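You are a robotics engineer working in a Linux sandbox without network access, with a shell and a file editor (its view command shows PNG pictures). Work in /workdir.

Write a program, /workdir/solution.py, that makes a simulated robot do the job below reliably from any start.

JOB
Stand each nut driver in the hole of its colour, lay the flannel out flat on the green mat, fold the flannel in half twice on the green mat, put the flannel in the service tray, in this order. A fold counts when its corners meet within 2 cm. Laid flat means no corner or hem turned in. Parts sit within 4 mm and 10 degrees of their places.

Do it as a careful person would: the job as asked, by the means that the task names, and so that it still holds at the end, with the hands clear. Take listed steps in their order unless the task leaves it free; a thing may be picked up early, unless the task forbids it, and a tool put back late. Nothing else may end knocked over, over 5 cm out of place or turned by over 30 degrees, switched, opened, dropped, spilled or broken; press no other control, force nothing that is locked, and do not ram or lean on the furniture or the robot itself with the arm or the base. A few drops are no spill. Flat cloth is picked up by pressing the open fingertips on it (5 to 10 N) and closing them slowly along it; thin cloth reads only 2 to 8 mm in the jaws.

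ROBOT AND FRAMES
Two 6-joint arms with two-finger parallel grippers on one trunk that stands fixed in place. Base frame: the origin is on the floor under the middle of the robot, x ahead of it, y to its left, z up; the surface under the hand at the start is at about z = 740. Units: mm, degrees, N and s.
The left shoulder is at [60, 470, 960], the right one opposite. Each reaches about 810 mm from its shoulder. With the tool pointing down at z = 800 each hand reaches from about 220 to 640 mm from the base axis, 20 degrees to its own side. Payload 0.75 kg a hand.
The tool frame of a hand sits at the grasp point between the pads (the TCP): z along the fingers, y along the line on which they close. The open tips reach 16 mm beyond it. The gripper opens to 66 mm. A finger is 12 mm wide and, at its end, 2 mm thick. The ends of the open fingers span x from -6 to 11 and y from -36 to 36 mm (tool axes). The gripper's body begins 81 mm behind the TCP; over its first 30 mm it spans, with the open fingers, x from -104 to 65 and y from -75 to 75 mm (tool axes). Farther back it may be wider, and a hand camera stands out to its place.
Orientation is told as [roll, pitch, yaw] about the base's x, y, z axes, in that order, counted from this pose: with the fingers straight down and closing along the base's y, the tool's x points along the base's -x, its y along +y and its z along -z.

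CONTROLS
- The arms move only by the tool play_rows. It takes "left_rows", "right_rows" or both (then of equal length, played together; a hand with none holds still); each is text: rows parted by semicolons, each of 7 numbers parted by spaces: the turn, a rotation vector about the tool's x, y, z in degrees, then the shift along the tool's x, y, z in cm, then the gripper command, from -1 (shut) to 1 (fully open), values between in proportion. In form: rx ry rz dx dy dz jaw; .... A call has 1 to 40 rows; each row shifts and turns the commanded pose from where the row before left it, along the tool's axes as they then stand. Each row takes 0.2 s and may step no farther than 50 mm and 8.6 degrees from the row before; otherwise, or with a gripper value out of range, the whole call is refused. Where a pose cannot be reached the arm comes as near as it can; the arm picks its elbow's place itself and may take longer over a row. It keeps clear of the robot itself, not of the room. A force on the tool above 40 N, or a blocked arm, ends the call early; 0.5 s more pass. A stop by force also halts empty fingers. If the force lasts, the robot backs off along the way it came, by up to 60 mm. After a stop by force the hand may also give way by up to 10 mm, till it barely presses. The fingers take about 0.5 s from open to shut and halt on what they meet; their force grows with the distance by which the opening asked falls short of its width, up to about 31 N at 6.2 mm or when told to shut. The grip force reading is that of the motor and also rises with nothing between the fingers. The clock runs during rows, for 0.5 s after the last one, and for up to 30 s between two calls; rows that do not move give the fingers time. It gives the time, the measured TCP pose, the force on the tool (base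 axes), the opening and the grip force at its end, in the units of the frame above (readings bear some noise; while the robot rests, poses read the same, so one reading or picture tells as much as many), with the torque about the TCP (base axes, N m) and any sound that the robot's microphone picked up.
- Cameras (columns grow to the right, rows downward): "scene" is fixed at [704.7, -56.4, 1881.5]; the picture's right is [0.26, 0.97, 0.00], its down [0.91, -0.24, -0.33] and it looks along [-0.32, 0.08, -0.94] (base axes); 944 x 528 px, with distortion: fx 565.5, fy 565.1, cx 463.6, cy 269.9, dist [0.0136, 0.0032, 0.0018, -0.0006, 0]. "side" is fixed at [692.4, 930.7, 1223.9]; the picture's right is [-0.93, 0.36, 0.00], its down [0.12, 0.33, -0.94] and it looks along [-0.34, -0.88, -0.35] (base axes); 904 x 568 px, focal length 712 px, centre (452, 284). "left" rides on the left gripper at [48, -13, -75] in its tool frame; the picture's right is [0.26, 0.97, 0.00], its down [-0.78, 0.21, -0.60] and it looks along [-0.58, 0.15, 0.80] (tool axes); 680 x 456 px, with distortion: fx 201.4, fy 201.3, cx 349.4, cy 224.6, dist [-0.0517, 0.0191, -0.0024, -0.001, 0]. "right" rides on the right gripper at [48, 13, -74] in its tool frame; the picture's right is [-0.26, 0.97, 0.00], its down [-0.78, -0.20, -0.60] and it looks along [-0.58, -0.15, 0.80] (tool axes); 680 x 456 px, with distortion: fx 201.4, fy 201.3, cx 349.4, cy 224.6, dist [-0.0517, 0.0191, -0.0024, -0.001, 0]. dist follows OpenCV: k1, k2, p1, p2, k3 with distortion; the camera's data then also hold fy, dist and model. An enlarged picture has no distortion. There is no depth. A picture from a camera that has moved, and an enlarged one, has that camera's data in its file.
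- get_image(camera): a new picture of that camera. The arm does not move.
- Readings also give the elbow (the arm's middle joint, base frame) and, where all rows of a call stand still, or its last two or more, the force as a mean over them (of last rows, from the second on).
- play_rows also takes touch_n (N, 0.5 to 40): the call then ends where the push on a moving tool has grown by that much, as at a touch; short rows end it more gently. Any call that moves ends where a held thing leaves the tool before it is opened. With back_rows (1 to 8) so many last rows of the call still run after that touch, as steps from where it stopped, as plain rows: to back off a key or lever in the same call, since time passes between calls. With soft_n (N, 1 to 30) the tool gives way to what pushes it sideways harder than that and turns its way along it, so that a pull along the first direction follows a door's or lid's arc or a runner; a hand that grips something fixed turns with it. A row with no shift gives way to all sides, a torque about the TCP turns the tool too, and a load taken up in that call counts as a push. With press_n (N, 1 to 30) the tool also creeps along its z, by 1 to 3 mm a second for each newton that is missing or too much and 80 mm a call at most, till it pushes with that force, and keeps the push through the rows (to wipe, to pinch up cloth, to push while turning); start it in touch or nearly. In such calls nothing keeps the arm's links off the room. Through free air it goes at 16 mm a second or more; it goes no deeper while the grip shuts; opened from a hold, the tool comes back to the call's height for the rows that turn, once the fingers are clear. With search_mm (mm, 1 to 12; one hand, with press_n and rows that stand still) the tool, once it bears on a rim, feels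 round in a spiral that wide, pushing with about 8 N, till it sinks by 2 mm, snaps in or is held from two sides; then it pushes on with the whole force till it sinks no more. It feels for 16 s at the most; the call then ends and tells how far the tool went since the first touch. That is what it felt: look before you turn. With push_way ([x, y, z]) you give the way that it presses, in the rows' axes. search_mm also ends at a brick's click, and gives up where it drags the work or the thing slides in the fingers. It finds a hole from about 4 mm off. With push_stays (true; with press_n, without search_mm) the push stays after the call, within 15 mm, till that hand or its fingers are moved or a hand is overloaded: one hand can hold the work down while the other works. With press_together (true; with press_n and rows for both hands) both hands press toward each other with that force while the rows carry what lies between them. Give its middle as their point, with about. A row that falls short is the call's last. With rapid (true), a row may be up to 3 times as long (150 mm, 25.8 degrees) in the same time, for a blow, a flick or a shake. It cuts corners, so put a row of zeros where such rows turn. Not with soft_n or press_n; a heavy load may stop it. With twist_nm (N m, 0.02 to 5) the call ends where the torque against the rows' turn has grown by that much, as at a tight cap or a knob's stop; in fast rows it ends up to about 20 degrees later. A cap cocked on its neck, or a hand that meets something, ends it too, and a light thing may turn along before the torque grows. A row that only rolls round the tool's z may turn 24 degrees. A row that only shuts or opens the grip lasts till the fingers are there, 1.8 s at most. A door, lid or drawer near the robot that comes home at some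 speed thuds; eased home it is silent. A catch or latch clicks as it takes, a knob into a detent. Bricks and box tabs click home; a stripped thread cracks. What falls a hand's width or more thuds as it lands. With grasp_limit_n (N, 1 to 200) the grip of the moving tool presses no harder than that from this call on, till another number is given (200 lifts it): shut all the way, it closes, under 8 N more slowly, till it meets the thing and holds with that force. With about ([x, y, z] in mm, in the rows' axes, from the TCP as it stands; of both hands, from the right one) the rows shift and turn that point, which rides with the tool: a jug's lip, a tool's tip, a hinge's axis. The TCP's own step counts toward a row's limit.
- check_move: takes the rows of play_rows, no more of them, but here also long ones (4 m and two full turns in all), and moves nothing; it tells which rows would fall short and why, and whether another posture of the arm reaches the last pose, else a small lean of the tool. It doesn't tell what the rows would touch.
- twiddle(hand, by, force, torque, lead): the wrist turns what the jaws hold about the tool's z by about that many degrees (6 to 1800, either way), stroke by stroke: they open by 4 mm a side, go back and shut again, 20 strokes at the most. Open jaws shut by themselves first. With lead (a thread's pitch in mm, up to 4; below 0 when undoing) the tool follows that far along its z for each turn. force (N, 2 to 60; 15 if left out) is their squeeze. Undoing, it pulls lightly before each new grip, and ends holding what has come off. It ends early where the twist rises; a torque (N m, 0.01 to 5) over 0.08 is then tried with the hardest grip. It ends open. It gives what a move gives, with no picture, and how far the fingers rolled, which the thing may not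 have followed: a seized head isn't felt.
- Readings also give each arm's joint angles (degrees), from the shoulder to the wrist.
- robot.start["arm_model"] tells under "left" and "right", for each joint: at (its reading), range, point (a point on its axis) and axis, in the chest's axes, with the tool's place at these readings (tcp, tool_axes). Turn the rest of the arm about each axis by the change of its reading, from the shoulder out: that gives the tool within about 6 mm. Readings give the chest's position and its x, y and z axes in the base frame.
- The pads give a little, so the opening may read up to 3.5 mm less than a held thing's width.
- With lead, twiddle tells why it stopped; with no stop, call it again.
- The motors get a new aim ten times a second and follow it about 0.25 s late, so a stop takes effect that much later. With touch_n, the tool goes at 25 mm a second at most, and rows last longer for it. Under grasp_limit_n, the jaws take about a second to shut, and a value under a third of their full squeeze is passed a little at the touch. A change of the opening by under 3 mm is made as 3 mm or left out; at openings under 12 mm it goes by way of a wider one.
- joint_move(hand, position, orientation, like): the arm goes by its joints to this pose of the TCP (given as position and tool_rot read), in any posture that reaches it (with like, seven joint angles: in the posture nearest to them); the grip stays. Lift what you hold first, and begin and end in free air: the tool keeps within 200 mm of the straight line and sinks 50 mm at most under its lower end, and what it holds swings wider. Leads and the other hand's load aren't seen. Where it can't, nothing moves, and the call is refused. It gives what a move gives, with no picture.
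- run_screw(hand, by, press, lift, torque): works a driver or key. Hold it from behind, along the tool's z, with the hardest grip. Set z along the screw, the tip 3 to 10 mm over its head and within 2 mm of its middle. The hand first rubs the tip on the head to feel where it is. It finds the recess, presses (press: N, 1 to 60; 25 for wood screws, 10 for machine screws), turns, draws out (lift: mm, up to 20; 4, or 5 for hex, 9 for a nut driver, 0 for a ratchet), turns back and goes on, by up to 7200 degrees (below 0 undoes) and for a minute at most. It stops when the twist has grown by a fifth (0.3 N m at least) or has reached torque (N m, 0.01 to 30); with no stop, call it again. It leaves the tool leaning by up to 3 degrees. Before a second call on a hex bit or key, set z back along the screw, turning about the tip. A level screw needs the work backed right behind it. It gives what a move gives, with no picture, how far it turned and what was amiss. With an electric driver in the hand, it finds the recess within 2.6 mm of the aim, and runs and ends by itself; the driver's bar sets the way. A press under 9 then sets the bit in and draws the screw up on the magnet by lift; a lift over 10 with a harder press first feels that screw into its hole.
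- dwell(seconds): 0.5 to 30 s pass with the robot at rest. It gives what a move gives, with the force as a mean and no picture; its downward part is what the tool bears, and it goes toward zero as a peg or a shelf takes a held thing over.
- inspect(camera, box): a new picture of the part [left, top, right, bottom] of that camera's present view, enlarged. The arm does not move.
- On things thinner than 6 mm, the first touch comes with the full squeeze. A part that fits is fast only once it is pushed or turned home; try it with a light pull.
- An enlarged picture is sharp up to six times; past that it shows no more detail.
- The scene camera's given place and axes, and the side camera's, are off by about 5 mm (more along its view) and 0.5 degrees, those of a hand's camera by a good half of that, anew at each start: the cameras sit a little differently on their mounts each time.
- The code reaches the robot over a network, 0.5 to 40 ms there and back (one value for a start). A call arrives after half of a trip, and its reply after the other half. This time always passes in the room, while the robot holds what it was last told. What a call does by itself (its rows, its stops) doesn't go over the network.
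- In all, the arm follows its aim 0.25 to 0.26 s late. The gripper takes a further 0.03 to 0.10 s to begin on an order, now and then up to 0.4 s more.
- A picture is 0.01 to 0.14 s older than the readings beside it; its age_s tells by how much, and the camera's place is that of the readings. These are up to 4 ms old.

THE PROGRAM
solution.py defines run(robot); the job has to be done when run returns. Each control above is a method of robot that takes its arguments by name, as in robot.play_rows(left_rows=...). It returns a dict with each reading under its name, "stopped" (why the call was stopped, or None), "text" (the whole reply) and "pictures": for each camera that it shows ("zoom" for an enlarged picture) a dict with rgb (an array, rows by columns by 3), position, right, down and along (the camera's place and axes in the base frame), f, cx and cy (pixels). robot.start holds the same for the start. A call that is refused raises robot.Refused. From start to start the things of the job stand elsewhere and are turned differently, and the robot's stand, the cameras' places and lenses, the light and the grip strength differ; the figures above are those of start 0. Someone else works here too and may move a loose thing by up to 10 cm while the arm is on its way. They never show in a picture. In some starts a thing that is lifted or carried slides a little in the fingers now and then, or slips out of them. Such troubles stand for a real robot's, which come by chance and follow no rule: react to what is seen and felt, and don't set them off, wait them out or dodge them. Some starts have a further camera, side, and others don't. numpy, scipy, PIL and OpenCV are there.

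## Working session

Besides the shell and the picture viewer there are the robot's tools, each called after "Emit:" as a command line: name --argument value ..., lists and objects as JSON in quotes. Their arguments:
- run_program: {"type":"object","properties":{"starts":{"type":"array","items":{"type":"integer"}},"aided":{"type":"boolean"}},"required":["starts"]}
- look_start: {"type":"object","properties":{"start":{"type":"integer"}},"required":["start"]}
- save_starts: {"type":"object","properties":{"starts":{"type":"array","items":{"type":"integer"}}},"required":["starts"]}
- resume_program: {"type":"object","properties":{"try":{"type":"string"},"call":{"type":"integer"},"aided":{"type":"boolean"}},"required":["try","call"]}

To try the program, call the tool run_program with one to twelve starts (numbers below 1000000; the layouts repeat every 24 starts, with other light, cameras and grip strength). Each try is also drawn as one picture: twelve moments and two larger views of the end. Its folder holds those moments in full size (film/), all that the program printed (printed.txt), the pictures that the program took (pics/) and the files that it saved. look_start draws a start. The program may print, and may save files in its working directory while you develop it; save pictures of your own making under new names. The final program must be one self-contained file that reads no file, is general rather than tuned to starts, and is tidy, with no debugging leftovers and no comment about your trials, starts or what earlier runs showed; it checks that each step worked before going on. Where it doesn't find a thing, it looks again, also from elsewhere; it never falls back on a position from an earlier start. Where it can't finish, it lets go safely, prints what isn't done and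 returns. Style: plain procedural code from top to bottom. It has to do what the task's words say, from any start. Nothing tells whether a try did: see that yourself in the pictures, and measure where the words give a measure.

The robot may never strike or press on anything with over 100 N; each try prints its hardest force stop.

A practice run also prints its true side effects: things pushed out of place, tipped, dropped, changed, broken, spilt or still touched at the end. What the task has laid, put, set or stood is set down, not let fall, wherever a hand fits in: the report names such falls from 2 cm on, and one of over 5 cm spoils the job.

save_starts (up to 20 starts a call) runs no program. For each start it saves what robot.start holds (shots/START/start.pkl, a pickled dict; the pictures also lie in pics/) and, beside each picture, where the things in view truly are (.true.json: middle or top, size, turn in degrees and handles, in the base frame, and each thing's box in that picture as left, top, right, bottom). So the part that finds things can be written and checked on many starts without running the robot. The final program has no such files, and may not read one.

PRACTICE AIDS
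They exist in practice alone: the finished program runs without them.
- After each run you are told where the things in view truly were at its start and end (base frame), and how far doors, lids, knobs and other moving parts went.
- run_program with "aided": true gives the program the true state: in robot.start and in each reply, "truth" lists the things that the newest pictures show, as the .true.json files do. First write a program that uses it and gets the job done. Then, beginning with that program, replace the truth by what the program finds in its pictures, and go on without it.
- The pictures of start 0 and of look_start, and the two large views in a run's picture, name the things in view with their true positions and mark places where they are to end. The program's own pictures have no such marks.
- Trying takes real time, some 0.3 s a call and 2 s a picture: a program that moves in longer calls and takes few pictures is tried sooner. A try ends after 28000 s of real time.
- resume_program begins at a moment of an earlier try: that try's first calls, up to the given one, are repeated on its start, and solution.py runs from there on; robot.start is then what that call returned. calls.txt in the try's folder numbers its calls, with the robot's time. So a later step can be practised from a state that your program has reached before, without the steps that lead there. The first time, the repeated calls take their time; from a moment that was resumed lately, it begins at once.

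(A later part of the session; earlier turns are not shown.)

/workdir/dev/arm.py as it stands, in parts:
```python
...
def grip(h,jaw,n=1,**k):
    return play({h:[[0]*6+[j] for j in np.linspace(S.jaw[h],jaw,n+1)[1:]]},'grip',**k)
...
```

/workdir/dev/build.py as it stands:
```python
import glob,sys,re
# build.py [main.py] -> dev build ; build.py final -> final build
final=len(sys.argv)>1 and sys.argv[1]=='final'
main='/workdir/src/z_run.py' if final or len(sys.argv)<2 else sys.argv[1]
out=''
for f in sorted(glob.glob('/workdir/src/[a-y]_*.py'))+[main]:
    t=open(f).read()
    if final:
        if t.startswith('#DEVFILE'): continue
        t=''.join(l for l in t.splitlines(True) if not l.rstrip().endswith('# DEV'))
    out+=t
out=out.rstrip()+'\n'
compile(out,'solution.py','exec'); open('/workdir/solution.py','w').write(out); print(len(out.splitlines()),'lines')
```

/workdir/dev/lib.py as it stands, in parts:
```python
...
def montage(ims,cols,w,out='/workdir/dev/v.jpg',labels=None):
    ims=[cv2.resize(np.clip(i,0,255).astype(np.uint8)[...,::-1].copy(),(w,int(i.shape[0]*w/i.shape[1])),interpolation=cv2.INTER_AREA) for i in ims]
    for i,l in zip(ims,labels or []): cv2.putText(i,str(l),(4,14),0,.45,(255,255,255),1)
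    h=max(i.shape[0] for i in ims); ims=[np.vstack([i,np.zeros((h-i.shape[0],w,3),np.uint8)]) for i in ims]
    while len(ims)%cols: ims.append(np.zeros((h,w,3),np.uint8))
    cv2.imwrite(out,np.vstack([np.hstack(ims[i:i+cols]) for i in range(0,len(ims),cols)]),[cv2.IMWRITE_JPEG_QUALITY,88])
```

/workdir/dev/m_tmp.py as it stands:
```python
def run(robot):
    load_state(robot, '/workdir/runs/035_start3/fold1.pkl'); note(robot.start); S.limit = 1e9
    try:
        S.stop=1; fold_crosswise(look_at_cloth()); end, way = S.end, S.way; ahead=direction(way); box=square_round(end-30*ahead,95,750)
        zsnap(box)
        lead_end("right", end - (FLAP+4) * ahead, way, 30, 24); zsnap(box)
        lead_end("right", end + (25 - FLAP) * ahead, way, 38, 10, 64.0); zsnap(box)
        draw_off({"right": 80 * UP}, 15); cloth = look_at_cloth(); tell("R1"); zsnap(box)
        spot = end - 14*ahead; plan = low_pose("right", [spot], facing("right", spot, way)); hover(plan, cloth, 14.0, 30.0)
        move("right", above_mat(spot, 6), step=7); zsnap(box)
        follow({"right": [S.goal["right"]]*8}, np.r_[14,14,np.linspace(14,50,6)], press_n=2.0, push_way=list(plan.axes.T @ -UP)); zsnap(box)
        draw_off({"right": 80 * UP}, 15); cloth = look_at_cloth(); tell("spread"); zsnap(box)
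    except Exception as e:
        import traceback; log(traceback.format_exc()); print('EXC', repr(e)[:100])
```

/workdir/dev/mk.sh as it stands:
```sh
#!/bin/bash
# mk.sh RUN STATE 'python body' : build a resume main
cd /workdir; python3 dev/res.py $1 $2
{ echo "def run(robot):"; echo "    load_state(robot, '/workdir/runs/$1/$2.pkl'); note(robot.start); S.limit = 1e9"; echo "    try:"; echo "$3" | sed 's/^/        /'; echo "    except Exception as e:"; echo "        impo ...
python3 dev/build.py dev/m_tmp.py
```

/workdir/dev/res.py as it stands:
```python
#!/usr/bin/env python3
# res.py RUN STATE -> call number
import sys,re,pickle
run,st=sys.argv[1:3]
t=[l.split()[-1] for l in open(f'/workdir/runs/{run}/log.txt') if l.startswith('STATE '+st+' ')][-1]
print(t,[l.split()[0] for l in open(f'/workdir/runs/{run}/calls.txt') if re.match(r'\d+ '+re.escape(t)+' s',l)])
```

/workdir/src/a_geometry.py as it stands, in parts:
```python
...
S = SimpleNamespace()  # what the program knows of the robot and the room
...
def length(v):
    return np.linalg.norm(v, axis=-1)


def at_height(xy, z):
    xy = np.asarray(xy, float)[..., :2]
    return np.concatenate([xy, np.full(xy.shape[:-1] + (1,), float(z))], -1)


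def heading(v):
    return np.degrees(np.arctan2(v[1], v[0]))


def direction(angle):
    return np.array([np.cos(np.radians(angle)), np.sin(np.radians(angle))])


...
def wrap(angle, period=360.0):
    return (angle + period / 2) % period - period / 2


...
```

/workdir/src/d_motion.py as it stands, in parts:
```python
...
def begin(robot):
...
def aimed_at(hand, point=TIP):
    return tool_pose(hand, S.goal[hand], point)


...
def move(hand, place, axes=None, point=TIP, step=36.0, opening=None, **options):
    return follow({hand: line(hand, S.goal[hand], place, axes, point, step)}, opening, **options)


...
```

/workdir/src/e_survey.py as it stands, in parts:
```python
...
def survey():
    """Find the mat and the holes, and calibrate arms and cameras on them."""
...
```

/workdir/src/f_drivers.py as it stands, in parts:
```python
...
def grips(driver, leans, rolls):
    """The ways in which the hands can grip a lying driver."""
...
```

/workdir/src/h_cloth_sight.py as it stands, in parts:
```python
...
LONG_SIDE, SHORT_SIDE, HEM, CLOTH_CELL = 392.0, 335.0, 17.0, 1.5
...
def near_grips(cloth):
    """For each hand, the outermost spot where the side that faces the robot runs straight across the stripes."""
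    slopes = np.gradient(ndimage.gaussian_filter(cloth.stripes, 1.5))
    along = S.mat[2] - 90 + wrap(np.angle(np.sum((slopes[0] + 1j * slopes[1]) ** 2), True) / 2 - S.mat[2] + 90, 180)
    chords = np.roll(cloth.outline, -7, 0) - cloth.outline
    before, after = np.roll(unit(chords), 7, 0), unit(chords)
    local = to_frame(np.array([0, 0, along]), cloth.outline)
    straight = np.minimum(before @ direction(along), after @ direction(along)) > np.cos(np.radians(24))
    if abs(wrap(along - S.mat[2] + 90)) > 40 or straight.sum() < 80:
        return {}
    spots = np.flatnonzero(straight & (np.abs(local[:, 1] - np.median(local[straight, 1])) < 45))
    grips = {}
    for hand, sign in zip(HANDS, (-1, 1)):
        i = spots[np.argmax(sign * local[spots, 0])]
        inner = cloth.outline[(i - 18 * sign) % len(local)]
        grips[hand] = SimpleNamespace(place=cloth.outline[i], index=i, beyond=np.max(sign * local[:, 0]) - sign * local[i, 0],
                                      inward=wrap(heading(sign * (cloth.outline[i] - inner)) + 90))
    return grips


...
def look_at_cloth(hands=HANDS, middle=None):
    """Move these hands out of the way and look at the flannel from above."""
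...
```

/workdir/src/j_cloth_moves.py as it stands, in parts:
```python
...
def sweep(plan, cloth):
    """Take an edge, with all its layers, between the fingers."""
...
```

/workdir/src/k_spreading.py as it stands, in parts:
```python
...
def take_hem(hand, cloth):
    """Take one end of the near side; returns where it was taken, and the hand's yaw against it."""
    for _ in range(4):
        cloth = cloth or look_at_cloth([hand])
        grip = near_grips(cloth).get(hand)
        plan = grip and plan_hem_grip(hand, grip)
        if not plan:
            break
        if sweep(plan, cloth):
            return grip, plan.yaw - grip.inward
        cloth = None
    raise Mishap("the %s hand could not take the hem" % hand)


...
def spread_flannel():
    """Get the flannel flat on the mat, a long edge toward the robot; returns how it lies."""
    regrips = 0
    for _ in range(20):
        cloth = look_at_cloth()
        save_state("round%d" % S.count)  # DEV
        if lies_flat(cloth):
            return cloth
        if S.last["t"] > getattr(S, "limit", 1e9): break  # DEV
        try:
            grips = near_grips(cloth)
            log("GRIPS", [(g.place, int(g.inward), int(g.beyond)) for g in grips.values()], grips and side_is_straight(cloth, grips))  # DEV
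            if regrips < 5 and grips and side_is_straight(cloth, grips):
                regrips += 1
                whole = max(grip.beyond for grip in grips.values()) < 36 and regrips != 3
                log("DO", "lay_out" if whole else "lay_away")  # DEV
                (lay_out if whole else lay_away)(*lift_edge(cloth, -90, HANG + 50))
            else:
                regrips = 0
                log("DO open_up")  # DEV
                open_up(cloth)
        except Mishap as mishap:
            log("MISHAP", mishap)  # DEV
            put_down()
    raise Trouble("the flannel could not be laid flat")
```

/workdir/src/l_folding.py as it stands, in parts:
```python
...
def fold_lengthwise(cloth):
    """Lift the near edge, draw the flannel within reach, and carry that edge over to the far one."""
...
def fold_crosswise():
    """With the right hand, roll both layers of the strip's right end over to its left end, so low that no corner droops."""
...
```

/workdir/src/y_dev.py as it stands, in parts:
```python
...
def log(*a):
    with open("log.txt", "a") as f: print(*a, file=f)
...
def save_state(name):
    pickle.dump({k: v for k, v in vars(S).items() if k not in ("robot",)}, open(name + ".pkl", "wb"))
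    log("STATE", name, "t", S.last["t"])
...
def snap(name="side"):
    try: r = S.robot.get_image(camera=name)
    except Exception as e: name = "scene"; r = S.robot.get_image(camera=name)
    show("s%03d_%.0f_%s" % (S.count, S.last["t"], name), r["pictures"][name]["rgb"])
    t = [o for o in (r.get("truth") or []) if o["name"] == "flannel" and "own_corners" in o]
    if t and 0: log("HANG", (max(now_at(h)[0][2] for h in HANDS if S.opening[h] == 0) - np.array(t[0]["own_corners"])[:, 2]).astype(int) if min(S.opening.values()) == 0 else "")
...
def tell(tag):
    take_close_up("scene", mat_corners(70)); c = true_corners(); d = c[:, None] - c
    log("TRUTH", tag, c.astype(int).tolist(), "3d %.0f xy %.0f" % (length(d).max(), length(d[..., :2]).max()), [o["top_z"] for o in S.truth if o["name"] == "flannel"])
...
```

View /workdir/dev/v.jpg

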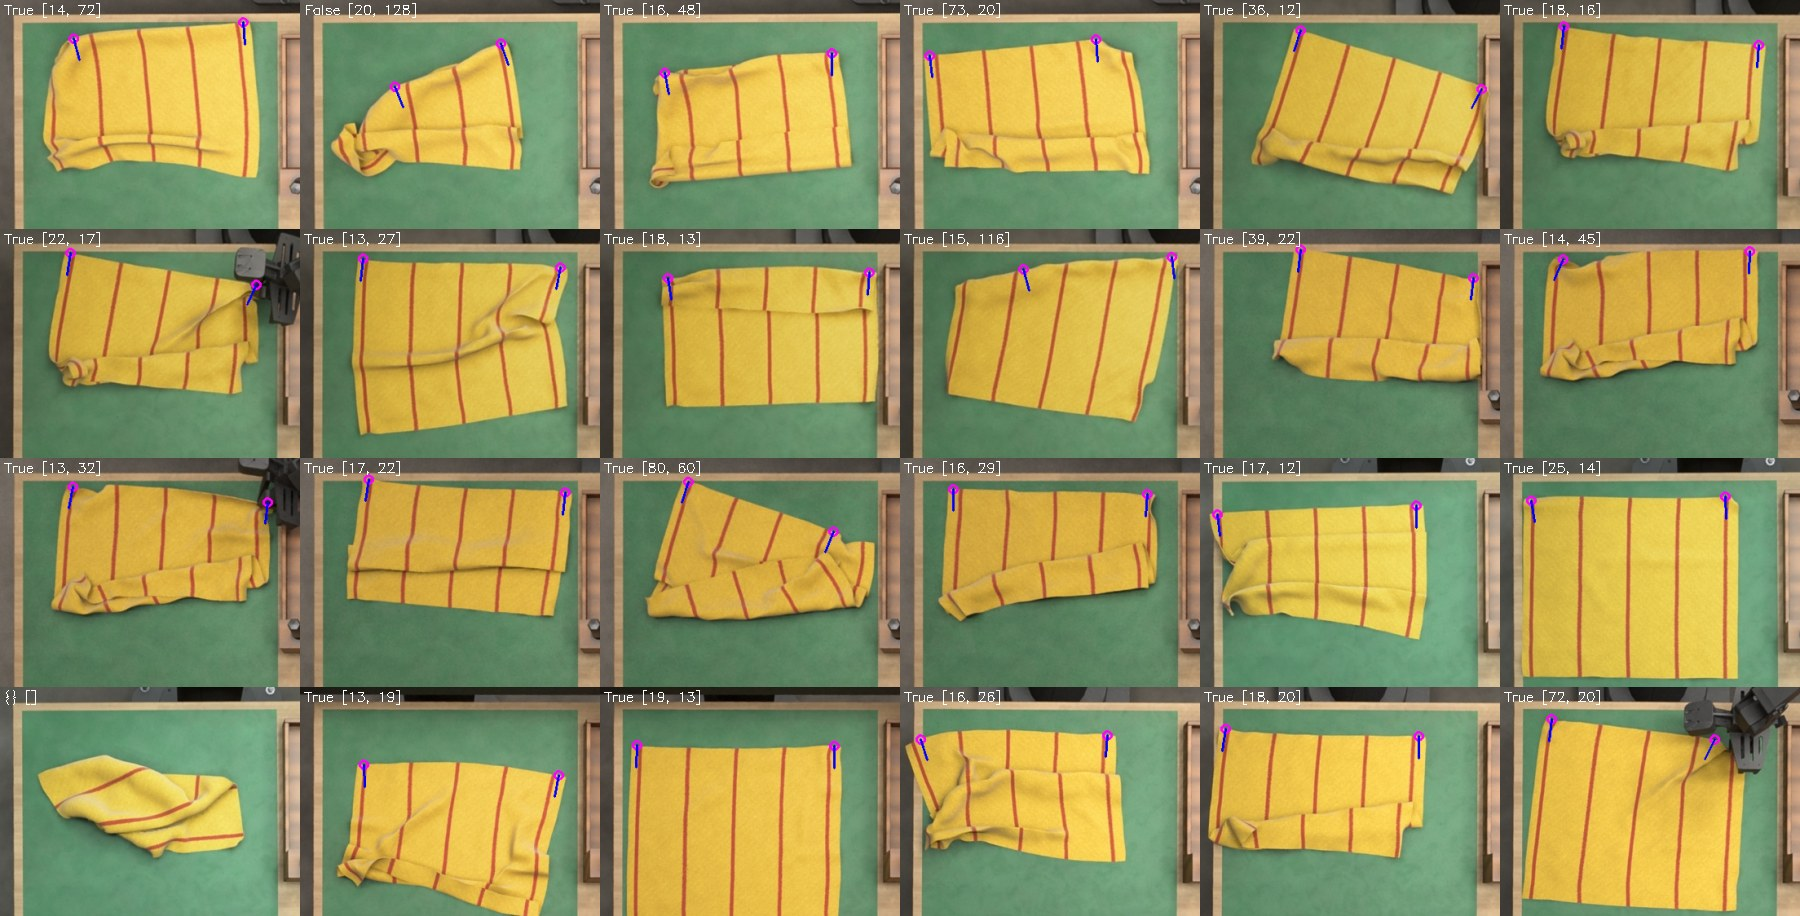

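```bash
cd /workdir; python3 - <<'E'
p='src/h_cloth_sight.py'; s=open(p).read()
s=s.replace('''        grips[hand] = SimpleNamespace(place=cloth.outline[i], index=i, beyond=np.max(sign * local[:, 0]) - sign * local[i, 0],
                                      inward=wrap(heading(sign * (cloth.outline[i] - inner)) + 90))''','''        beyond = np.max(sign * (local[local[:, 1] < local[i, 1] + 70, 0] - local[i, 0]))
        grips[hand] = SimpleNamespace(place=cloth.outline[i], index=i, beyond=beyond,
                                      inward=wrap(heading(sign * (cloth.outline[i] - inner)) + 90))''')
open(p,'w').write(s)
p='src/k_spreading.py'; s=open(p).read()
s=s.replace('''whole = max(grip.beyond for grip in grips.values()) < 36 and regrips != 3''','''whole = length(grips["left"].place - grips["right"].place) > LONG_SIDE - 55 and regrips != 3''')
s=s.replace('''        if sweep(plan, cloth):
            return grip''','''        if sweep(plan, cloth):
            move(hand, aimed_at(hand)[0] - at_height(15 * direction(grip.inward), 0), step=8)
            return grip''')
open(p,'w').write(s)
E
grep -a "STATE round" runs/048_start10/log.txt; dev/mk.sh 048_start10 round78 'cloth = look_at_cloth()
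span, side = lift_edge(cloth, -90, HANG + 50); S.span, S.side = span, side; save_state("lifted")
lay_out(span, side)
cloth = look_at_cloth(); log(lies_flat(cloth)); save_state("laid")'
```

```text
STATE round33 t 295.4
STATE round39 t 363.2
STATE round47 t 432.0
STATE round49 t 445.9
STATE round53 t 500.0
STATE round55 t 512.5
STATE round57 t 525.0
STATE round65 t 589.5
STATE round67 t 603.3
STATE round69 t 615.5
STATE round78 t 681.6
681.6 ['413', '414']
2226 lines
```

```bash
cd /workdir; cat > dev/m6.py <<'E'
def run(robot):
    begin(robot); survey(); S.standing = set(S.holes); save_state("stood")
    try:
        S.limit = S.last["t"] + 380
        cloth = spread_flannel(); save_state("flat"); print("flat at", S.last["t"])
        fold_lengthwise(cloth); fold_crosswise(); look_at_cloth(); tell("fold2"); save_state("fold2"); snap(); print("done")
    except Exception as e:
        import traceback; log(traceback.format_exc()); print("EXC", repr(e)[:100])
E
python3 dev/build.py dev/m6.py
```

```text
2225 lines
```

Emit:
run_program --starts '[10,7,2,14,0,18,20,5]' --aided true

```text
start 10: the program ran to its end; ended at 460 s after 291 calls; force stops 0; side effects: none; picture: runs/049_start10/film.png
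truly, at the start (base frame, mm): service tray middle [463.0, 32.0, 769.0], turned -90.0 degrees; red nut driver middle [444.0, -37.0, 756.0], turned -90.0 degrees; orange nut driver middle [443.0, 147.0, 756.0], turned -90.0 degrees; yellow nut driver middle [443.0, -83.0, 756.0], turned -90.0 degrees; green nut driver middle [443.0, 55.0, 756.0], turned -90.0 degrees; blue nut driver middle [444.0, 101.0, 756.0], turned -90.0 degrees; black nut driver middle [443.0, 9.0, 756.0], turned -90.0 degrees; flannel middle [393.0, -332.0, 762.0], its own corners [[470.0, -333.0, 747.0], [412.0, -445.0, 743.0], [319.0, -423.0, 741.0], [443.0, -247.0, 754.0]], 19% lying open; green mat top [490.0, -378.0, 740.0], turned -90.0 degrees; service tray top [442.0, 32.0, 746.0], turned -90.0 degrees; folded blue work t-shirt middle [514.0, 371.0, 769.0], turned -89.0 degrees; folded blue work t-shirt middle [531.0, 376.0, 749.0], turned -91.0 degrees
truly, at the end (base frame, mm): service tray middle [475.0, 36.0, 769.0], turned -88.0 degrees; red nut driver middle [456.0, -34.0, 756.0], turned -89.0 degrees; orange nut driver middle [452.0, 150.0, 756.0], turned -89.0 degrees; yellow nut driver middle [457.0, -80.0, 756.0], turned -89.0 degrees; green nut driver middle [454.0, 58.0, 756.0], turned -89.0 degrees; blue nut driver middle [454.0, 104.0, 756.0], turned -89.0 degrees; black nut driver middle [455.0, 12.0, 756.0], turned -89.0 degrees; flannel middle [450.0, -354.0, 743.0], its own corners [[480.0, -163.0, 751.0], [439.0, -518.0, 747.0], [324.0, -550.0, 743.0], [318.0, -163.0, 741.0]], 68% lying open; green mat top [490.0, -378.0, 740.0], turned -90.0 degrees; service tray top [454.0, 35.0, 746.0], turned -88.0 degrees; folded blue work t-shirt middle [514.0, 371.0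, 769.0], turned -89.0 degrees; folded blue work t-shirt middle [531.0, 376.0, 749.0], turned -91.0 degrees
EXC Trouble('the flannel could not be laid flat')

start 7: the program ran to its end; ended at 542 s after 362 calls; force stops 0; side effects: none; picture: runs/049_start7/film.png
truly, at the start (base frame, mm): service tray middle [563.0, 232.0, 769.0], turned -90.0 degrees; red nut driver middle [544.0, 163.0, 756.0], turned -90.0 degrees; orange nut driver middle [543.0, 347.0, 756.0], turned -90.0 degrees; yellow nut driver middle [543.0, 117.0, 756.0], turned -90.0 degrees; green nut driver middle [543.0, 255.0, 756.0], turned -90.0 degrees; blue nut driver middle [544.0, 301.0, 756.0], turned -90.0 degrees; black nut driver middle [543.0, 209.0, 756.0], turned -90.0 degrees; flannel middle [482.0, -147.0, 761.0], its own corners [[569.0, -154.0, 754.0], [513.0, -261.0, 742.0], [412.0, -246.0, 741.0], [516.0, -48.0, 741.0]], 21% lying open; green mat top [590.0, -178.0, 740.0], turned -90.0 degrees; service tray top [542.0, 232.0, 746.0], turned -90.0 degrees
truly, at the end (base frame, mm): service tray middle [563.0, 232.0, 769.0], turned -90.0 degrees; red nut driver middle [544.0, 163.0, 756.0], turned -90.0 degrees; orange nut driver middle [543.0, 347.0, 756.0], turned -90.0 degrees; yellow nut driver middle [543.0, 117.0, 756.0], turned -90.0 degrees; green nut driver middle [543.0, 255.0, 756.0], turned -90.0 degrees; blue nut driver middle [544.0, 301.0, 756.0], turned -90.0 degrees; black nut driver middle [543.0, 209.0, 756.0], turned -90.0 degrees; flannel middle [598.0, -202.0, 750.0], its own corners [[435.0, -44.0, 755.0], [603.0, -320.0, 741.0], [664.0, -316.0, 767.0], [626.0, -45.0, 756.0]], 46% lying open; green mat top [590.0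, -178.0, 740.0], turned -90.0 degrees; service tray top [542.0, 232.0, 746.0], turned -90.0 degrees; folded blue work t-shirt middle [614.0, 571.0, 769.0], turned -89.0 degrees
EXC Trouble('the flannel could not be laid flat')

start 2: the program ran to its end; ended at 240 s after 151 calls; force stops 0; side effects: flannel is still touched; picture: runs/049_start2/film.png
truly, at the start (base frame, mm): service tray middle [413.0, 82.0, 769.0], turned -90.0 degrees; red nut driver middle [394.0, 13.0, 756.0], turned -90.0 degrees; orange nut driver middle [393.0, 197.0, 756.0], turned -90.0 degrees; yellow nut driver middle [393.0, -33.0, 756.0], turned -90.0 degrees; green nut driver middle [393.0, 105.0, 756.0], turned -90.0 degrees; blue nut driver middle [394.0, 151.0, 756.0], turned -90.0 degrees; black nut driver middle [393.0, 59.0, 756.0], turned -90.0 degrees; flannel middle [466.0, -285.0, 764.0], its own corners [[543.0, -294.0, 741.0], [452.0, -400.0, 742.0], [355.0, -336.0, 741.0], [515.0, -232.0, 742.0]], 19% lying open; green mat top [440.0, -328.0, 740.0], turned -90.0 degrees; service tray top [392.0, 82.0, 746.0], turned -90.0 degrees
truly, at the end (base frame, mm): service tray middle [413.0, 82.0, 769.0], turned -90.0 degrees; red nut driver middle [394.0, 16.0, 756.0], turned -88.0 degrees; orange nut driver middle [393.0, 197.0, 756.0], turned -90.0 degrees; yellow nut driver middle [393.0, -32.0, 756.0], turned -89.0 degrees; green nut driver middle [393.0, 105.0, 756.0], turned -90.0 degrees; blue nut driver middle [394.0, 151.0, 756.0], turned -90.0 degrees; black nut driver middle [393.0, 59.0, 756.0], turned -90.0 degrees; flannel middle [324.0, 319.0, 821.0], its own corners [[247.0, 306.0, 741.0], [496.0, 165.0, 747.0],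 [281.0, 192.0, 755.0], [236.0, 471.0, 1005.0]], 40% lying open; green mat top [440.0, -328.0, 740.0], turned -90.0 degrees; service tray top [392.0, 82.0, 746.0], turned -90.0 degrees; folded blue work t-shirt middle [464.0, 421.0, 769.0], turned -89.0 degrees; folded blue work t-shirt middle [481.0, 426.0, 749.0], turned -91.0 degrees
EXC Trouble('the flannel is not to be seen')

start 14: the program ran to its end; ended at 493 s after 312 calls; force stops 0; side effects: none; picture: runs/049_start14/film.png
truly, at the start (base frame, mm): service tray middle [363.0, 432.0, 769.0], turned -90.0 degrees; red nut driver middle [344.0, 363.0, 756.0], turned -90.0 degrees; orange nut driver middle [343.0, 547.0, 756.0], turned -90.0 degrees; yellow nut driver middle [343.0, 317.0, 756.0], turned -90.0 degrees; green nut driver middle [343.0, 455.0, 756.0], turned -90.0 degrees; blue nut driver middle [344.0, 501.0, 756.0], turned -90.0 degrees; black nut driver middle [343.0, 409.0, 756.0], turned -90.0 degrees; flannel middle [311.0, 74.0, 761.0], its own corners [[391.0, 57.0, 741.0], [316.0, -38.0, 742.0], [217.0, -1.0, 741.0], [365.0, 175.0, 741.0]], 20% lying open; green mat top [390.0, 22.0, 740.0], turned -90.0 degrees; service tray top [342.0, 432.0, 746.0], turned -90.0 degrees
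truly, at the end (base frame, mm): service tray middle [363.0, 432.0, 769.0], turned -90.0 degrees; red nut driver middle [344.0, 363.0, 756.0], turned -90.0 degrees; orange nut driver middle [343.0, 547.0, 756.0], turned -90.0 degrees; yellow nut driver middle [343.0, 317.0, 756.0], turned -90.0 degrees; green nut driver middle [343.0, 455.0, 756.0], turned -90.0 degrees; blue nut driver middle [344.0, 501.0, 756.0], turned -90.0 degrees; black nut driver middle [343.0, 409.0, 756.0], turned -90.0 degrees; flannel middle [359.0, 21.0, 759.0], its own corners [[250.0, 16.0, 748.0], [347.0, 36.0, 790.0], [437.0, 28.0, 759.0], [325.0, -52.0, 741.0]], 19% lying open; green mat top [390.0, 22.0, 740.0], turned -90.0 degrees; service tray top [342.0, 432.0, 746.0], turned -90.0 degrees; folded blue work t-shirt middle [414.0, 771.0, 769.0], turned -89.0 degrees; folded blue work t-shirt middle [431.0, 776.0, 749.0], turned -91.0 degrees
EXC Trouble('the flannel could not be laid flat')

start 0: the program ran to its end; ended at 471 s after 323 calls; force stops 0; side effects: none; picture: runs/049_start0/film.png
truly, at the start (base frame, mm): service tray middle [413.0, 282.0, 769.0], turned -90.0 degrees; red nut driver middle [393.0, 213.0, 756.0], turned -90.0 degrees; orange nut driver middle [393.0, 397.0, 756.0], turned -90.0 degrees; yellow nut driver middle [393.0, 167.0, 756.0], turned -90.0 degrees; green nut driver middle [393.0, 305.0, 756.0], turned -90.0 degrees; blue nut driver middle [394.0, 351.0, 756.0], turned -90.0 degrees; black nut driver middle [393.0, 259.0, 756.0], turned -90.0 degrees; flannel middle [411.0, -124.0, 763.0], its own corners [[483.0, -144.0, 743.0], [396.0, -236.0, 744.0], [305.0, -163.0, 741.0], [476.0, -35.0, 741.0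]], 19% lying open; green mat top [440.0, -128.0, 740.0], turned -90.0 degrees; service tray top [392.0, 282.0, 746.0], turned -90.0 degrees
truly, at the end (base frame, mm): service tray middle [413.0, 282.0, 769.0], turned -90.0 degrees; red nut driver middle [393.0, 213.0, 756.0], turned -90.0 degrees; orange nut driver middle [393.0, 397.0, 756.0], turned -90.0 degrees; yellow nut driver middle [393.0, 167.0, 756.0], turned -90.0 degrees; green nut driver middle [393.0, 305.0, 756.0], turned -90.0 degrees; blue nut driver middle [394.0, 351.0, 756.0], turned -90.0 degrees; black nut driver middle [393.0, 259.0, 756.0], turned -90.0 degrees; flannel middle [477.0, -129.0, 749.0], its own corners [[374.0, 57.0, 748.0], [386.0, -305.0, 743.0], [509.0, -255.0, 742.0], [479.0, 59.0, 744.0]], 51% lying open; green mat top [440.0, -128.0, 740.0], turned -90.0 degrees; service tray top [392.0, 282.0, 746.0], turned -90.0 degrees; folded blue work t-shirt middle [463.0, 621.0, 769.0], turned -89.0 degrees; folded blue work t-shirt middle [480.0, 626.0, 749.0], turned -91.0 degrees
EXC Trouble('the flannel could not be laid flat')

start 18: the program ran to its end; ended at 469 s after 290 calls; force stops 0; side effects: none; picture: runs/049_start18/film.png
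truly, at the start (base frame, mm): service tray middle [463.0, 132.0, 769.0], turned -90.0 degrees; red nut driver middle [444.0, 63.0, 756.0], turned -90.0 degrees; orange nut driver middle [443.0, 247.0, 756.0], turned -90.0 degrees; yellow nut driver middle [443.0, 17.0, 756.0], turned -90.0 degrees; green nut driver middle [443.0, 155.0, 756.0], turned -90.0 degrees; blue nut driver middle [444.0, 201.0, 756.0], turned -90.0 degrees; black nut driver middle [443.0, 109.0, 756.0], turned -90.0 degrees; flannel middle [480.0, -239.0, 760.0], its own corners [[552.0, -243.0, 749.0], [490.0, -348.0, 742.0], [416.0, -321.0, 741.0], [529.0, -154.0, 741.0]], 18% lying open; green mat top [490.0, -278.0, 740.0], turned -90.0 degrees; service tray top [442.0, 132.0, 746.0], turned -90.0 degrees
truly, at the end (base frame, mm): service tray middle [463.0, 132.0, 769.0], turned -90.0 degrees; red nut driver middle [444.0, 63.0, 756.0], turned -90.0 degrees; orange nut driver middle [443.0, 247.0, 756.0], turned -90.0 degrees; yellow nut driver middle [443.0, 17.0, 756.0], turned -90.0 degrees; green nut driver middle [443.0, 155.0, 756.0], turned -90.0 degrees; blue nut driver middle [444.0, 201.0, 756.0], turned -90.0 degrees; black nut driver middle [443.0, 109.0, 756.0], turned -90.0 degrees; flannel middle [435.0, -247.0, 742.0], its own corners [[582.0, -42.0, 743.0], [582.0, -398.0, 741.0], [331.0, -449.0, 744.0], [338.0, -70.0, 741.0]], 85% lying open; green mat top [490.0, -278.0, 740.0], turned -90.0 degrees; service tray top [442.0, 132.0, 746.0], turned -90.0 degrees; folded blue work t-shirt middle [514.0, 471.0, 769.0], turned -89.0 degrees
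EXC Trouble('the flannel could not be laid flat')

start 20: the program ran to its end; ended at 469 s after 300 calls; force stops 0; side effects: none; picture: runs/049_start20/film.png
truly, at the start (base frame, mm): service tray middle [413.0, 132.0, 769.0], turned -90.0 degrees; red nut driver middle [394.0, 63.0, 756.0], turned -90.0 degrees; orange nut driver middle [393.0, 247.0, 756.0], turned -90.0 degrees; yellow nut driver middle [393.0, 17.0, 756.0], turned -90.0 degrees; green nut driver middle [393.0, 155.0, 756.0], turned -90.0 degrees; blue nut driver middle [394.0, 201.0, 756.0], turned -90.0 degrees; black nut driver middle [393.0, 109.0, 756.0], turned -90.0 degrees; flannel middle [436.0, -191.0, 760.0], its own corners [[512.0, -189.0, 749.0], [458.0, -301.0, 748.0], [345.0, -271.0, 741.0], [474.0, -127.0, 742.0]], 18% lying open; green mat top [440.0, -278.0, 740.0], turned -90.0 degrees; service tray top [392.0, 132.0, 746.0], turned -90.0 degrees
truly, at the end (base frame, mm): service tray middle [413.0, 132.0, 769.0], turned -90.0 degrees; red nut driver middle [394.0, 63.0, 756.0], turned -90.0 degrees; orange nut driver middle [393.0, 247.0, 756.0], turned -90.0 degrees; yellow nut driver middle [393.0, 17.0, 756.0], turned -90.0 degrees; green nut driver middle [393.0, 155.0, 756.0], turned -90.0 degrees; blue nut driver middle [394.0, 201.0, 756.0], turned -90.0 degrees; black nut driver middle [393.0, 109.0, 756.0], turned -90.0 degrees; flannel middle [452.0, -309.0, 746.0], its own corners [[349.0, -88.0, 741.0], [357.0, -447.0, 741.0], [482.0, -415.0, 742.0], [552.0, -152.0, 743.0]], 66% lying open; green mat top [440.0, -278.0, 740.0], turned -90.0 degrees; service tray top [392.0, 132.0, 746.0], turned -90.0 degrees; folded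 blue work t-shirt middle [464.0, 471.0, 769.0], turned -89.0 degrees; folded blue work t-shirt middle [481.0, 476.0, 749.0], turned -91.0 degrees
EXC Trouble('the flannel could not be laid flat')

start 5: the program ran to its end; ended at 489 s after 300 calls; force stops 0; side effects: none; picture: runs/049_start5/film.png
truly, at the start (base frame, mm): service tray middle [513.0, 232.0, 769.0], turned -90.0 degrees; red nut driver middle [494.0, 163.0, 756.0], turned -90.0 degrees; orange nut driver middle [493.0, 347.0, 756.0], turned -90.0 degrees; yellow nut driver middle [493.0, 117.0, 756.0], turned -90.0 degrees; green nut driver middle [493.0, 255.0, 756.0], turned -90.0 degrees; blue nut driver middle [494.0, 301.0, 756.0], turned -90.0 degrees; black nut driver middle [493.0, 209.0, 756.0], turned -90.0 degrees; flannel middle [542.0, -197.0, 764.0], its own corners [[618.0, -202.0, 741.0], [539.0, -300.0, 741.0], [455.0, -277.0, 743.0], [613.0, -91.0, 741.0]], 19% lying open; green mat top [540.0, -178.0, 740.0], turned -90.0 degrees; service tray top [492.0, 232.0, 746.0], turned -90.0 degrees
truly, at the end (base frame, mm): service tray middle [513.0, 232.0, 769.0], turned -90.0 degrees; red nut driver middle [494.0, 163.0, 756.0], turned -90.0 degrees; orange nut driver middle [493.0, 347.0, 756.0], turned -90.0 degrees; yellow nut driver middle [493.0, 117.0, 756.0], turned -90.0 degrees; green nut driver middle [493.0, 255.0, 756.0], turned -90.0 degrees; blue nut driver middle [494.0, 301.0, 756.0], turned -90.0 degrees; black nut driver middle [493.0, 209.0, 756.0], turned -90.0 degrees; flannel middle [592.0, -118.0, 748.0], its own corners [[606.0, -362.0, 758.0], [549.0, 0.0, 744.0], [456.0, 62.0, 741.0], [533.0, -87.0, 745.0]],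 33% lying open; green mat top [540.0, -178.0, 740.0], turned -90.0 degrees; service tray top [492.0, 232.0, 746.0], turned -90.0 degrees; folded blue work t-shirt middle [564.0, 571.0, 769.0], turned -89.0 degrees; folded blue work t-shirt middle [581.0, 576.0, 749.0], turned -91.0 degrees
EXC Trouble('the flannel could not be laid flat')
```

```bash
cd /workdir; cat > dev/sl.sh <<'E'
#!/bin/bash
# sl.sh RUNNO starts... : short spreading log
r=$1; shift
for s in "$@"; do echo "== $s"; awk '/STATE stood/{f=1} f' /workdir/runs/${r}_start$s/log.txt | grep -a "^DO\|^MISHAP\|^SPAN\|HELD.*False\|^slide\|STATE round\|STATE f\|^flat.*share \(0.9\|1\)\|short$\|passed its\|^TRUTH fold\|^MOVED\|Error\|^Mishap\|^Trouble" | sed 's/STATE round\([0-9]*\) t \([0-9]*\).*/#\1@\2/; s/^DO //; s/\(SPAN [0-9]*\).*/\1/; s/^\[ *[0-9]* *\([0-9]*\).*fell short/short@\1/; s/^\[ *[0-9]* *\([0-9]*\).*passed its.*/FORCE@\1/; s/^ *TEXT.*//; s/array//; s/  */ /g' | cut -c1-110 | tr '\n' ';'; echo; done
E
chmod +x dev/sl.sh; dev/sl.sh 049 10 7 2 14 0 18 20 5
```

```text
== 10
#2@80;open_up;SPAN 383;#11@156;lay_away;slide [-109.1 -27.9] 0.0 ('right', ([ 451.9, -232.2]), 0);slide [ -4.9 -19. ] 0.0 ('right', ([ 356.5, -214.5]), 0);SPAN 330;#19@239;lay_out;slide [-50.7 27.4] 0.0 ('right', ([ 416. , -271.8]), 0);HELD sweep False 0.0;MISHAP the left hand could not take the hem;#24@277;lay_away;slide [-25.2 -7.1] 0.0 ('right', ([ 382.7, -225.4]), 0);SPAN 382;#30@342;lay_out;slide [-1.9 27.9] 0.0 ('right', ([ 359.3, -261.6]), 0);slide [-8.7 -0.1] 0.0 ('right', ([ 362.5, -236.9]), 0);slide [-8.6 0.3] 0.0 ('right', ([ 362.1, -236.7]), 0);slide [-4.1 2. ] 0.0 ('right', ([ 358.4, -236.7]), 0);MISHAP the near side of the flannel is out of reach;#39@401;lay_out;slide [-4.1 1.9] 0.0 ('right', ([ 358.4, -236.4]), 0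);slide [-4.2 0.4] 0.0 ('right', ([ 358.6, -237.2]), 0);slide [-4.2 0.4] 0.0 ('right', ([ 358.6, -237.5]), 0);slide [-4.2 0.4] 0.0 ('right', ([ 358.7, -237.7]), 0);MISHAP the near side of the flannel is out of reach;#48@459;
== 7
#2@68;open_up;SPAN 364;#45@206;open_up;SPAN 336;#51@269;open_up;SPAN 358;#69@356;open_up;SPAN 327;#79@425;open_up;HELD pinch False 0.0;short@479;HELD hem False 0.0 lean 135;SPAN 314;#92@542;
== 2
#2@83;open_up;HELD pinch False 0.0;SPAN 320;#29@205;lay_away;slide [-78.4 22. ] 0.0 ('right', ([ 395.6, -213. ]), 0);HELD sweep False 0.5;
== 14
#2@68;open_up;short@79;short@81;short@83;short@85;short@87;short@88;short@95;short@96;HELD pinch False 0.0;short@151;SPAN 353;#12@178;lay_away;slide [-118.3 -49.5] 0.0 ('right', ([427. , 144.5]), 44);short@193;short@196;SPAN 387;#18@257;open_up;HELD pinch False 0.0;short@306;SPAN 329;#27@352;open_up;SPAN 340;#45@440;lay_out;MISHAP stopped in row 1 (left hand): the held thing left the tool; the commanded pose is now the measured one;#49@492;
== 0
#2@68;open_up;SPAN 310;#25@163;open_up;SPAN 398;#51@270;open_up;short@311;SPAN 360;#58@337;open_up;short@397;SPAN 332;#72@421;lay_away;SPAN 271;#76@471;
== 18
#2@78;open_up;SPAN 365;#8@148;lay_out;HELD sweep False 0.0;HELD sweep False 0.0;HELD sweep False 0.3;HELD sweep False 0.0;MISHAP the right hand could not take the hem;#18@240;open_up;SPAN 365;#40@336;lay_away;slide [-123.3 -84.3] 0.0 ('right', ([465.6, -91.4]), 0);SPAN 337;#46@411;lay_out;SPAN 384;#50@468;
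== 20
#2@79;open_up;SPAN 341;#14@151;lay_out;slide [-110.3 -39.5] 0.0 ('right', ([ 416.7, -133.9]), 0);HELD sweep False 0.0;SPAN 366;short@233;MISHAP out of reach;#22@255;lay_out;SPAN 383;short@300;short@303;short@305;short@313;#26@318;lay_away;slide [37.7 21.3] 0.0 ('right', ([ 292.2, -178.2]), 0);HELD sweep False 0.0;SPAN 366;#34@398;open_up;SPAN 305;#45@469;
== 5
#2@70;open_up;SPAN 351;#9@143;lay_out;SPAN 376;#13@199;lay_out;SPAN 373;#17@254;lay_away;SPAN 364;#21@306;lay_out;SPAN 382;#25@361;flat? [ 9.5 30.5 -5.1 -2.7] dent 12.6 [ 9.4 0. 10. 8.7] share 0.984 off -10;lay_out;SPAN 373;#29@415;flat? [ 7.4 16.9 -2.4 7.6] dent 3.7 [ 9.9 6.9 10. 9.1] share 0.983 off -0;open_up;SPAN 324;#40@489;
```

```bash
cd /workdir; cat > dev/rounds.py <<'E'
# rounds.py RUNNO w starts... : top views of the rounds, one row per start
exec(open('/workdir/dev/lib.py').read())
r,w=sys.argv[1],int(sys.argv[2]); rows=[]; cols=1900//w
for s in sys.argv[3:]:
    d='/workdir/runs/%s_start%s/'%(r,s); ns=sorted(int(os.path.basename(f)[5:-4]) for f in glob.glob(d+'round*.pkl'))
    fs=[d+'v%03d.jpg'%n for n in ns][1:]; ims=[(cv2.imread(f)[65:-65,65:-50,::-1],s+' '+f[-7:-4]) for f in fs if os.path.exists(f)]
    if os.environ.get('PACK') is None:
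        while len(ims)%cols: ims.append((np.zeros_like(ims[0][0]),''))
    rows+=ims
montage([i for i,_ in rows],cols,w,labels=[l for _,l in rows])
E
python3 dev/rounds.py 049 235 10 7 14 0 18 20 5
```

```text
(no output)
```

View /workdir/dev/v.jpg

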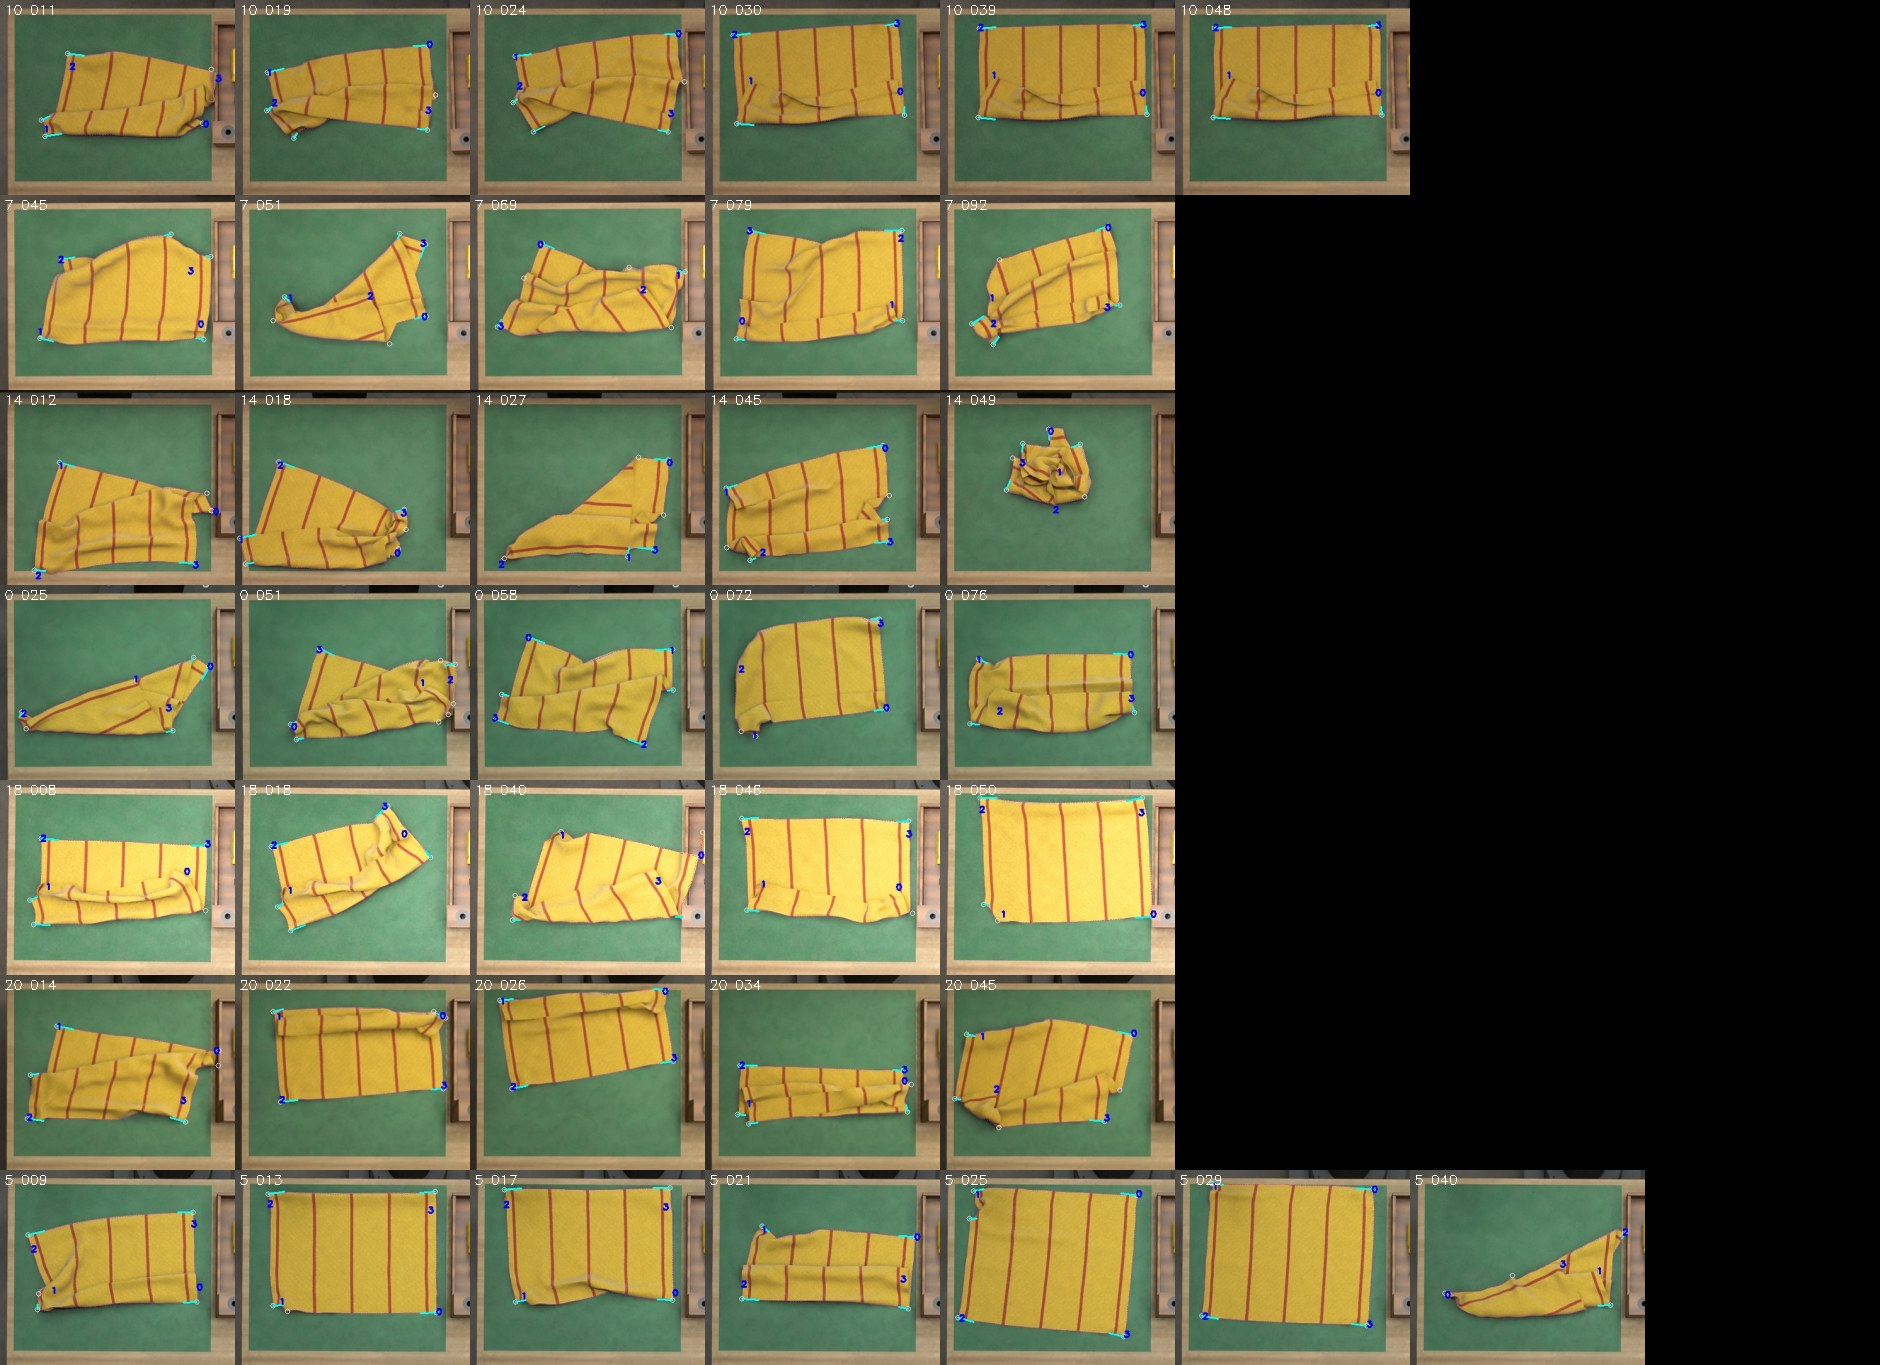

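```bash
cd /workdir; cat > dev/pick.py <<'E'
# pick.py cols w RUN_start:lo-hi ... : all saved pictures with counts in these ranges
exec(open('/workdir/dev/lib.py').read())
cols,w=int(sys.argv[1]),int(sys.argv[2]); ims=[]; box=eval(os.environ.get('BOX','None'))
for a in sys.argv[3:]:
    r,rng=a.split(':'); lo,hi=map(int,rng.split('-')); d='/workdir/runs/%s_start%s/'%tuple(r.split('_'))
    fs=sorted([f for p in os.environ.get('PATS','s*_*.jpg v*.jpg h*.jpg').split() for f in glob.glob(d+p) if lo<=int(os.path.basename(f)[1:4])<=hi],key=lambda f:(int(os.path.basename(f)[1:4]),os.path.basename(f)[0]!='v',f))
    for f in fs:
        i=cv2.imread(f)[...,::-1]; n=os.path.basename(f)
        i=i[65:-65,65:-50] if n[0]=='v' else i if n[0]=='h' else i[box[1]:box[3],box[0]:box[2]] if box else i[:450,180:700]
        ims.append((i,r[4:]+' '+n[:8]))
montage([i for i,_ in ims],cols,w,labels=[l for _,l in ims])
E
python3 dev/pick.py 6 310 049_0:23-25 049_7:49-51 049_14:25-27 049_5:38-40 049_5:12-13 049_18:49-50; for s in 0 7 14 5; do grep -a -B1 "HELD hem True" runs/049_start$s/log.txt | grep -a -c xx; grep -a "^hem\|HELD hem\|^SPAN\|^take" runs/049_start$s/log.txt | grep -a -B1 -A1 "HELD hem True\|^take" | grep -av "^--\|HELD" | cut -c1-90 | awk '/^take/{printf "\n%s | ", $0} /^hem/{h=$0} /^SPAN/{sub(/.*\]/,"",h); printf "%s | %.8s", h, $0}'; done
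```

```text
0

take worth 0.82 cost 28 |  depth 331 slope 1 slant 16 contrast 1.1 | SPAN 310
take worth 0.82 cost 33 |  depth 354 slope 0 slant -34 contrast 1.2 | SPAN 398
take worth 0.88 cost 29 |  depth 335 slope 3 slant 8 contrast 1.0 | SPAN 360
take worth 0.95 cost 34 |  depth 334 slope 0 slant -1 contrast 1.9 | SPAN 3320

take worth 0.74 cost 28 |  depth 371 slope 2 slant 11 contrast 1.3 | SPAN 364
take worth 0.75 cost 35 |  depth 332 slope 8 slant 32 contrast 1.3 | SPAN 336
take worth 0.84 cost 32 |  depth 351 slope 0 slant -15 contrast 2.1 | SPAN 358
take worth 0.69 cost 29 |  depth 334 slope 1 slant 4 contrast 1.4 | SPAN 327
take worth 0.97 cost 32 | 
take worth 0.94 cost 35 |  depth 320 slope 5 slant -5 contrast 1.6 | SPAN 3140

take worth 0.76 cost 39 | 
take worth 0.73 cost 42 |  depth 324 slope 11 slant -13 contrast 1.6 | SPAN 353 depth 324 slope 11 slant -13 contrast 1.6 | SPAN 387
take worth 0.97 cost 28 | 
take worth 0.94 cost 29 |  depth 350 slope 8 slant 28 contrast 0.5 | SPAN 329
take worth 0.29 cost 33 |  depth 353 slope 0 slant -29 contrast 0.6 | SPAN 3400

take worth 0.77 cost 28 |  depth 368 slope 3 slant -1 contrast 1.7 | SPAN 351 depth 368 slope 3 slant -1 contrast 1.7 | SPAN 373
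take worth 1.03 cost 27 |  depth 326 slope 1 slant -9 contrast 2.1 | SPAN 324
```

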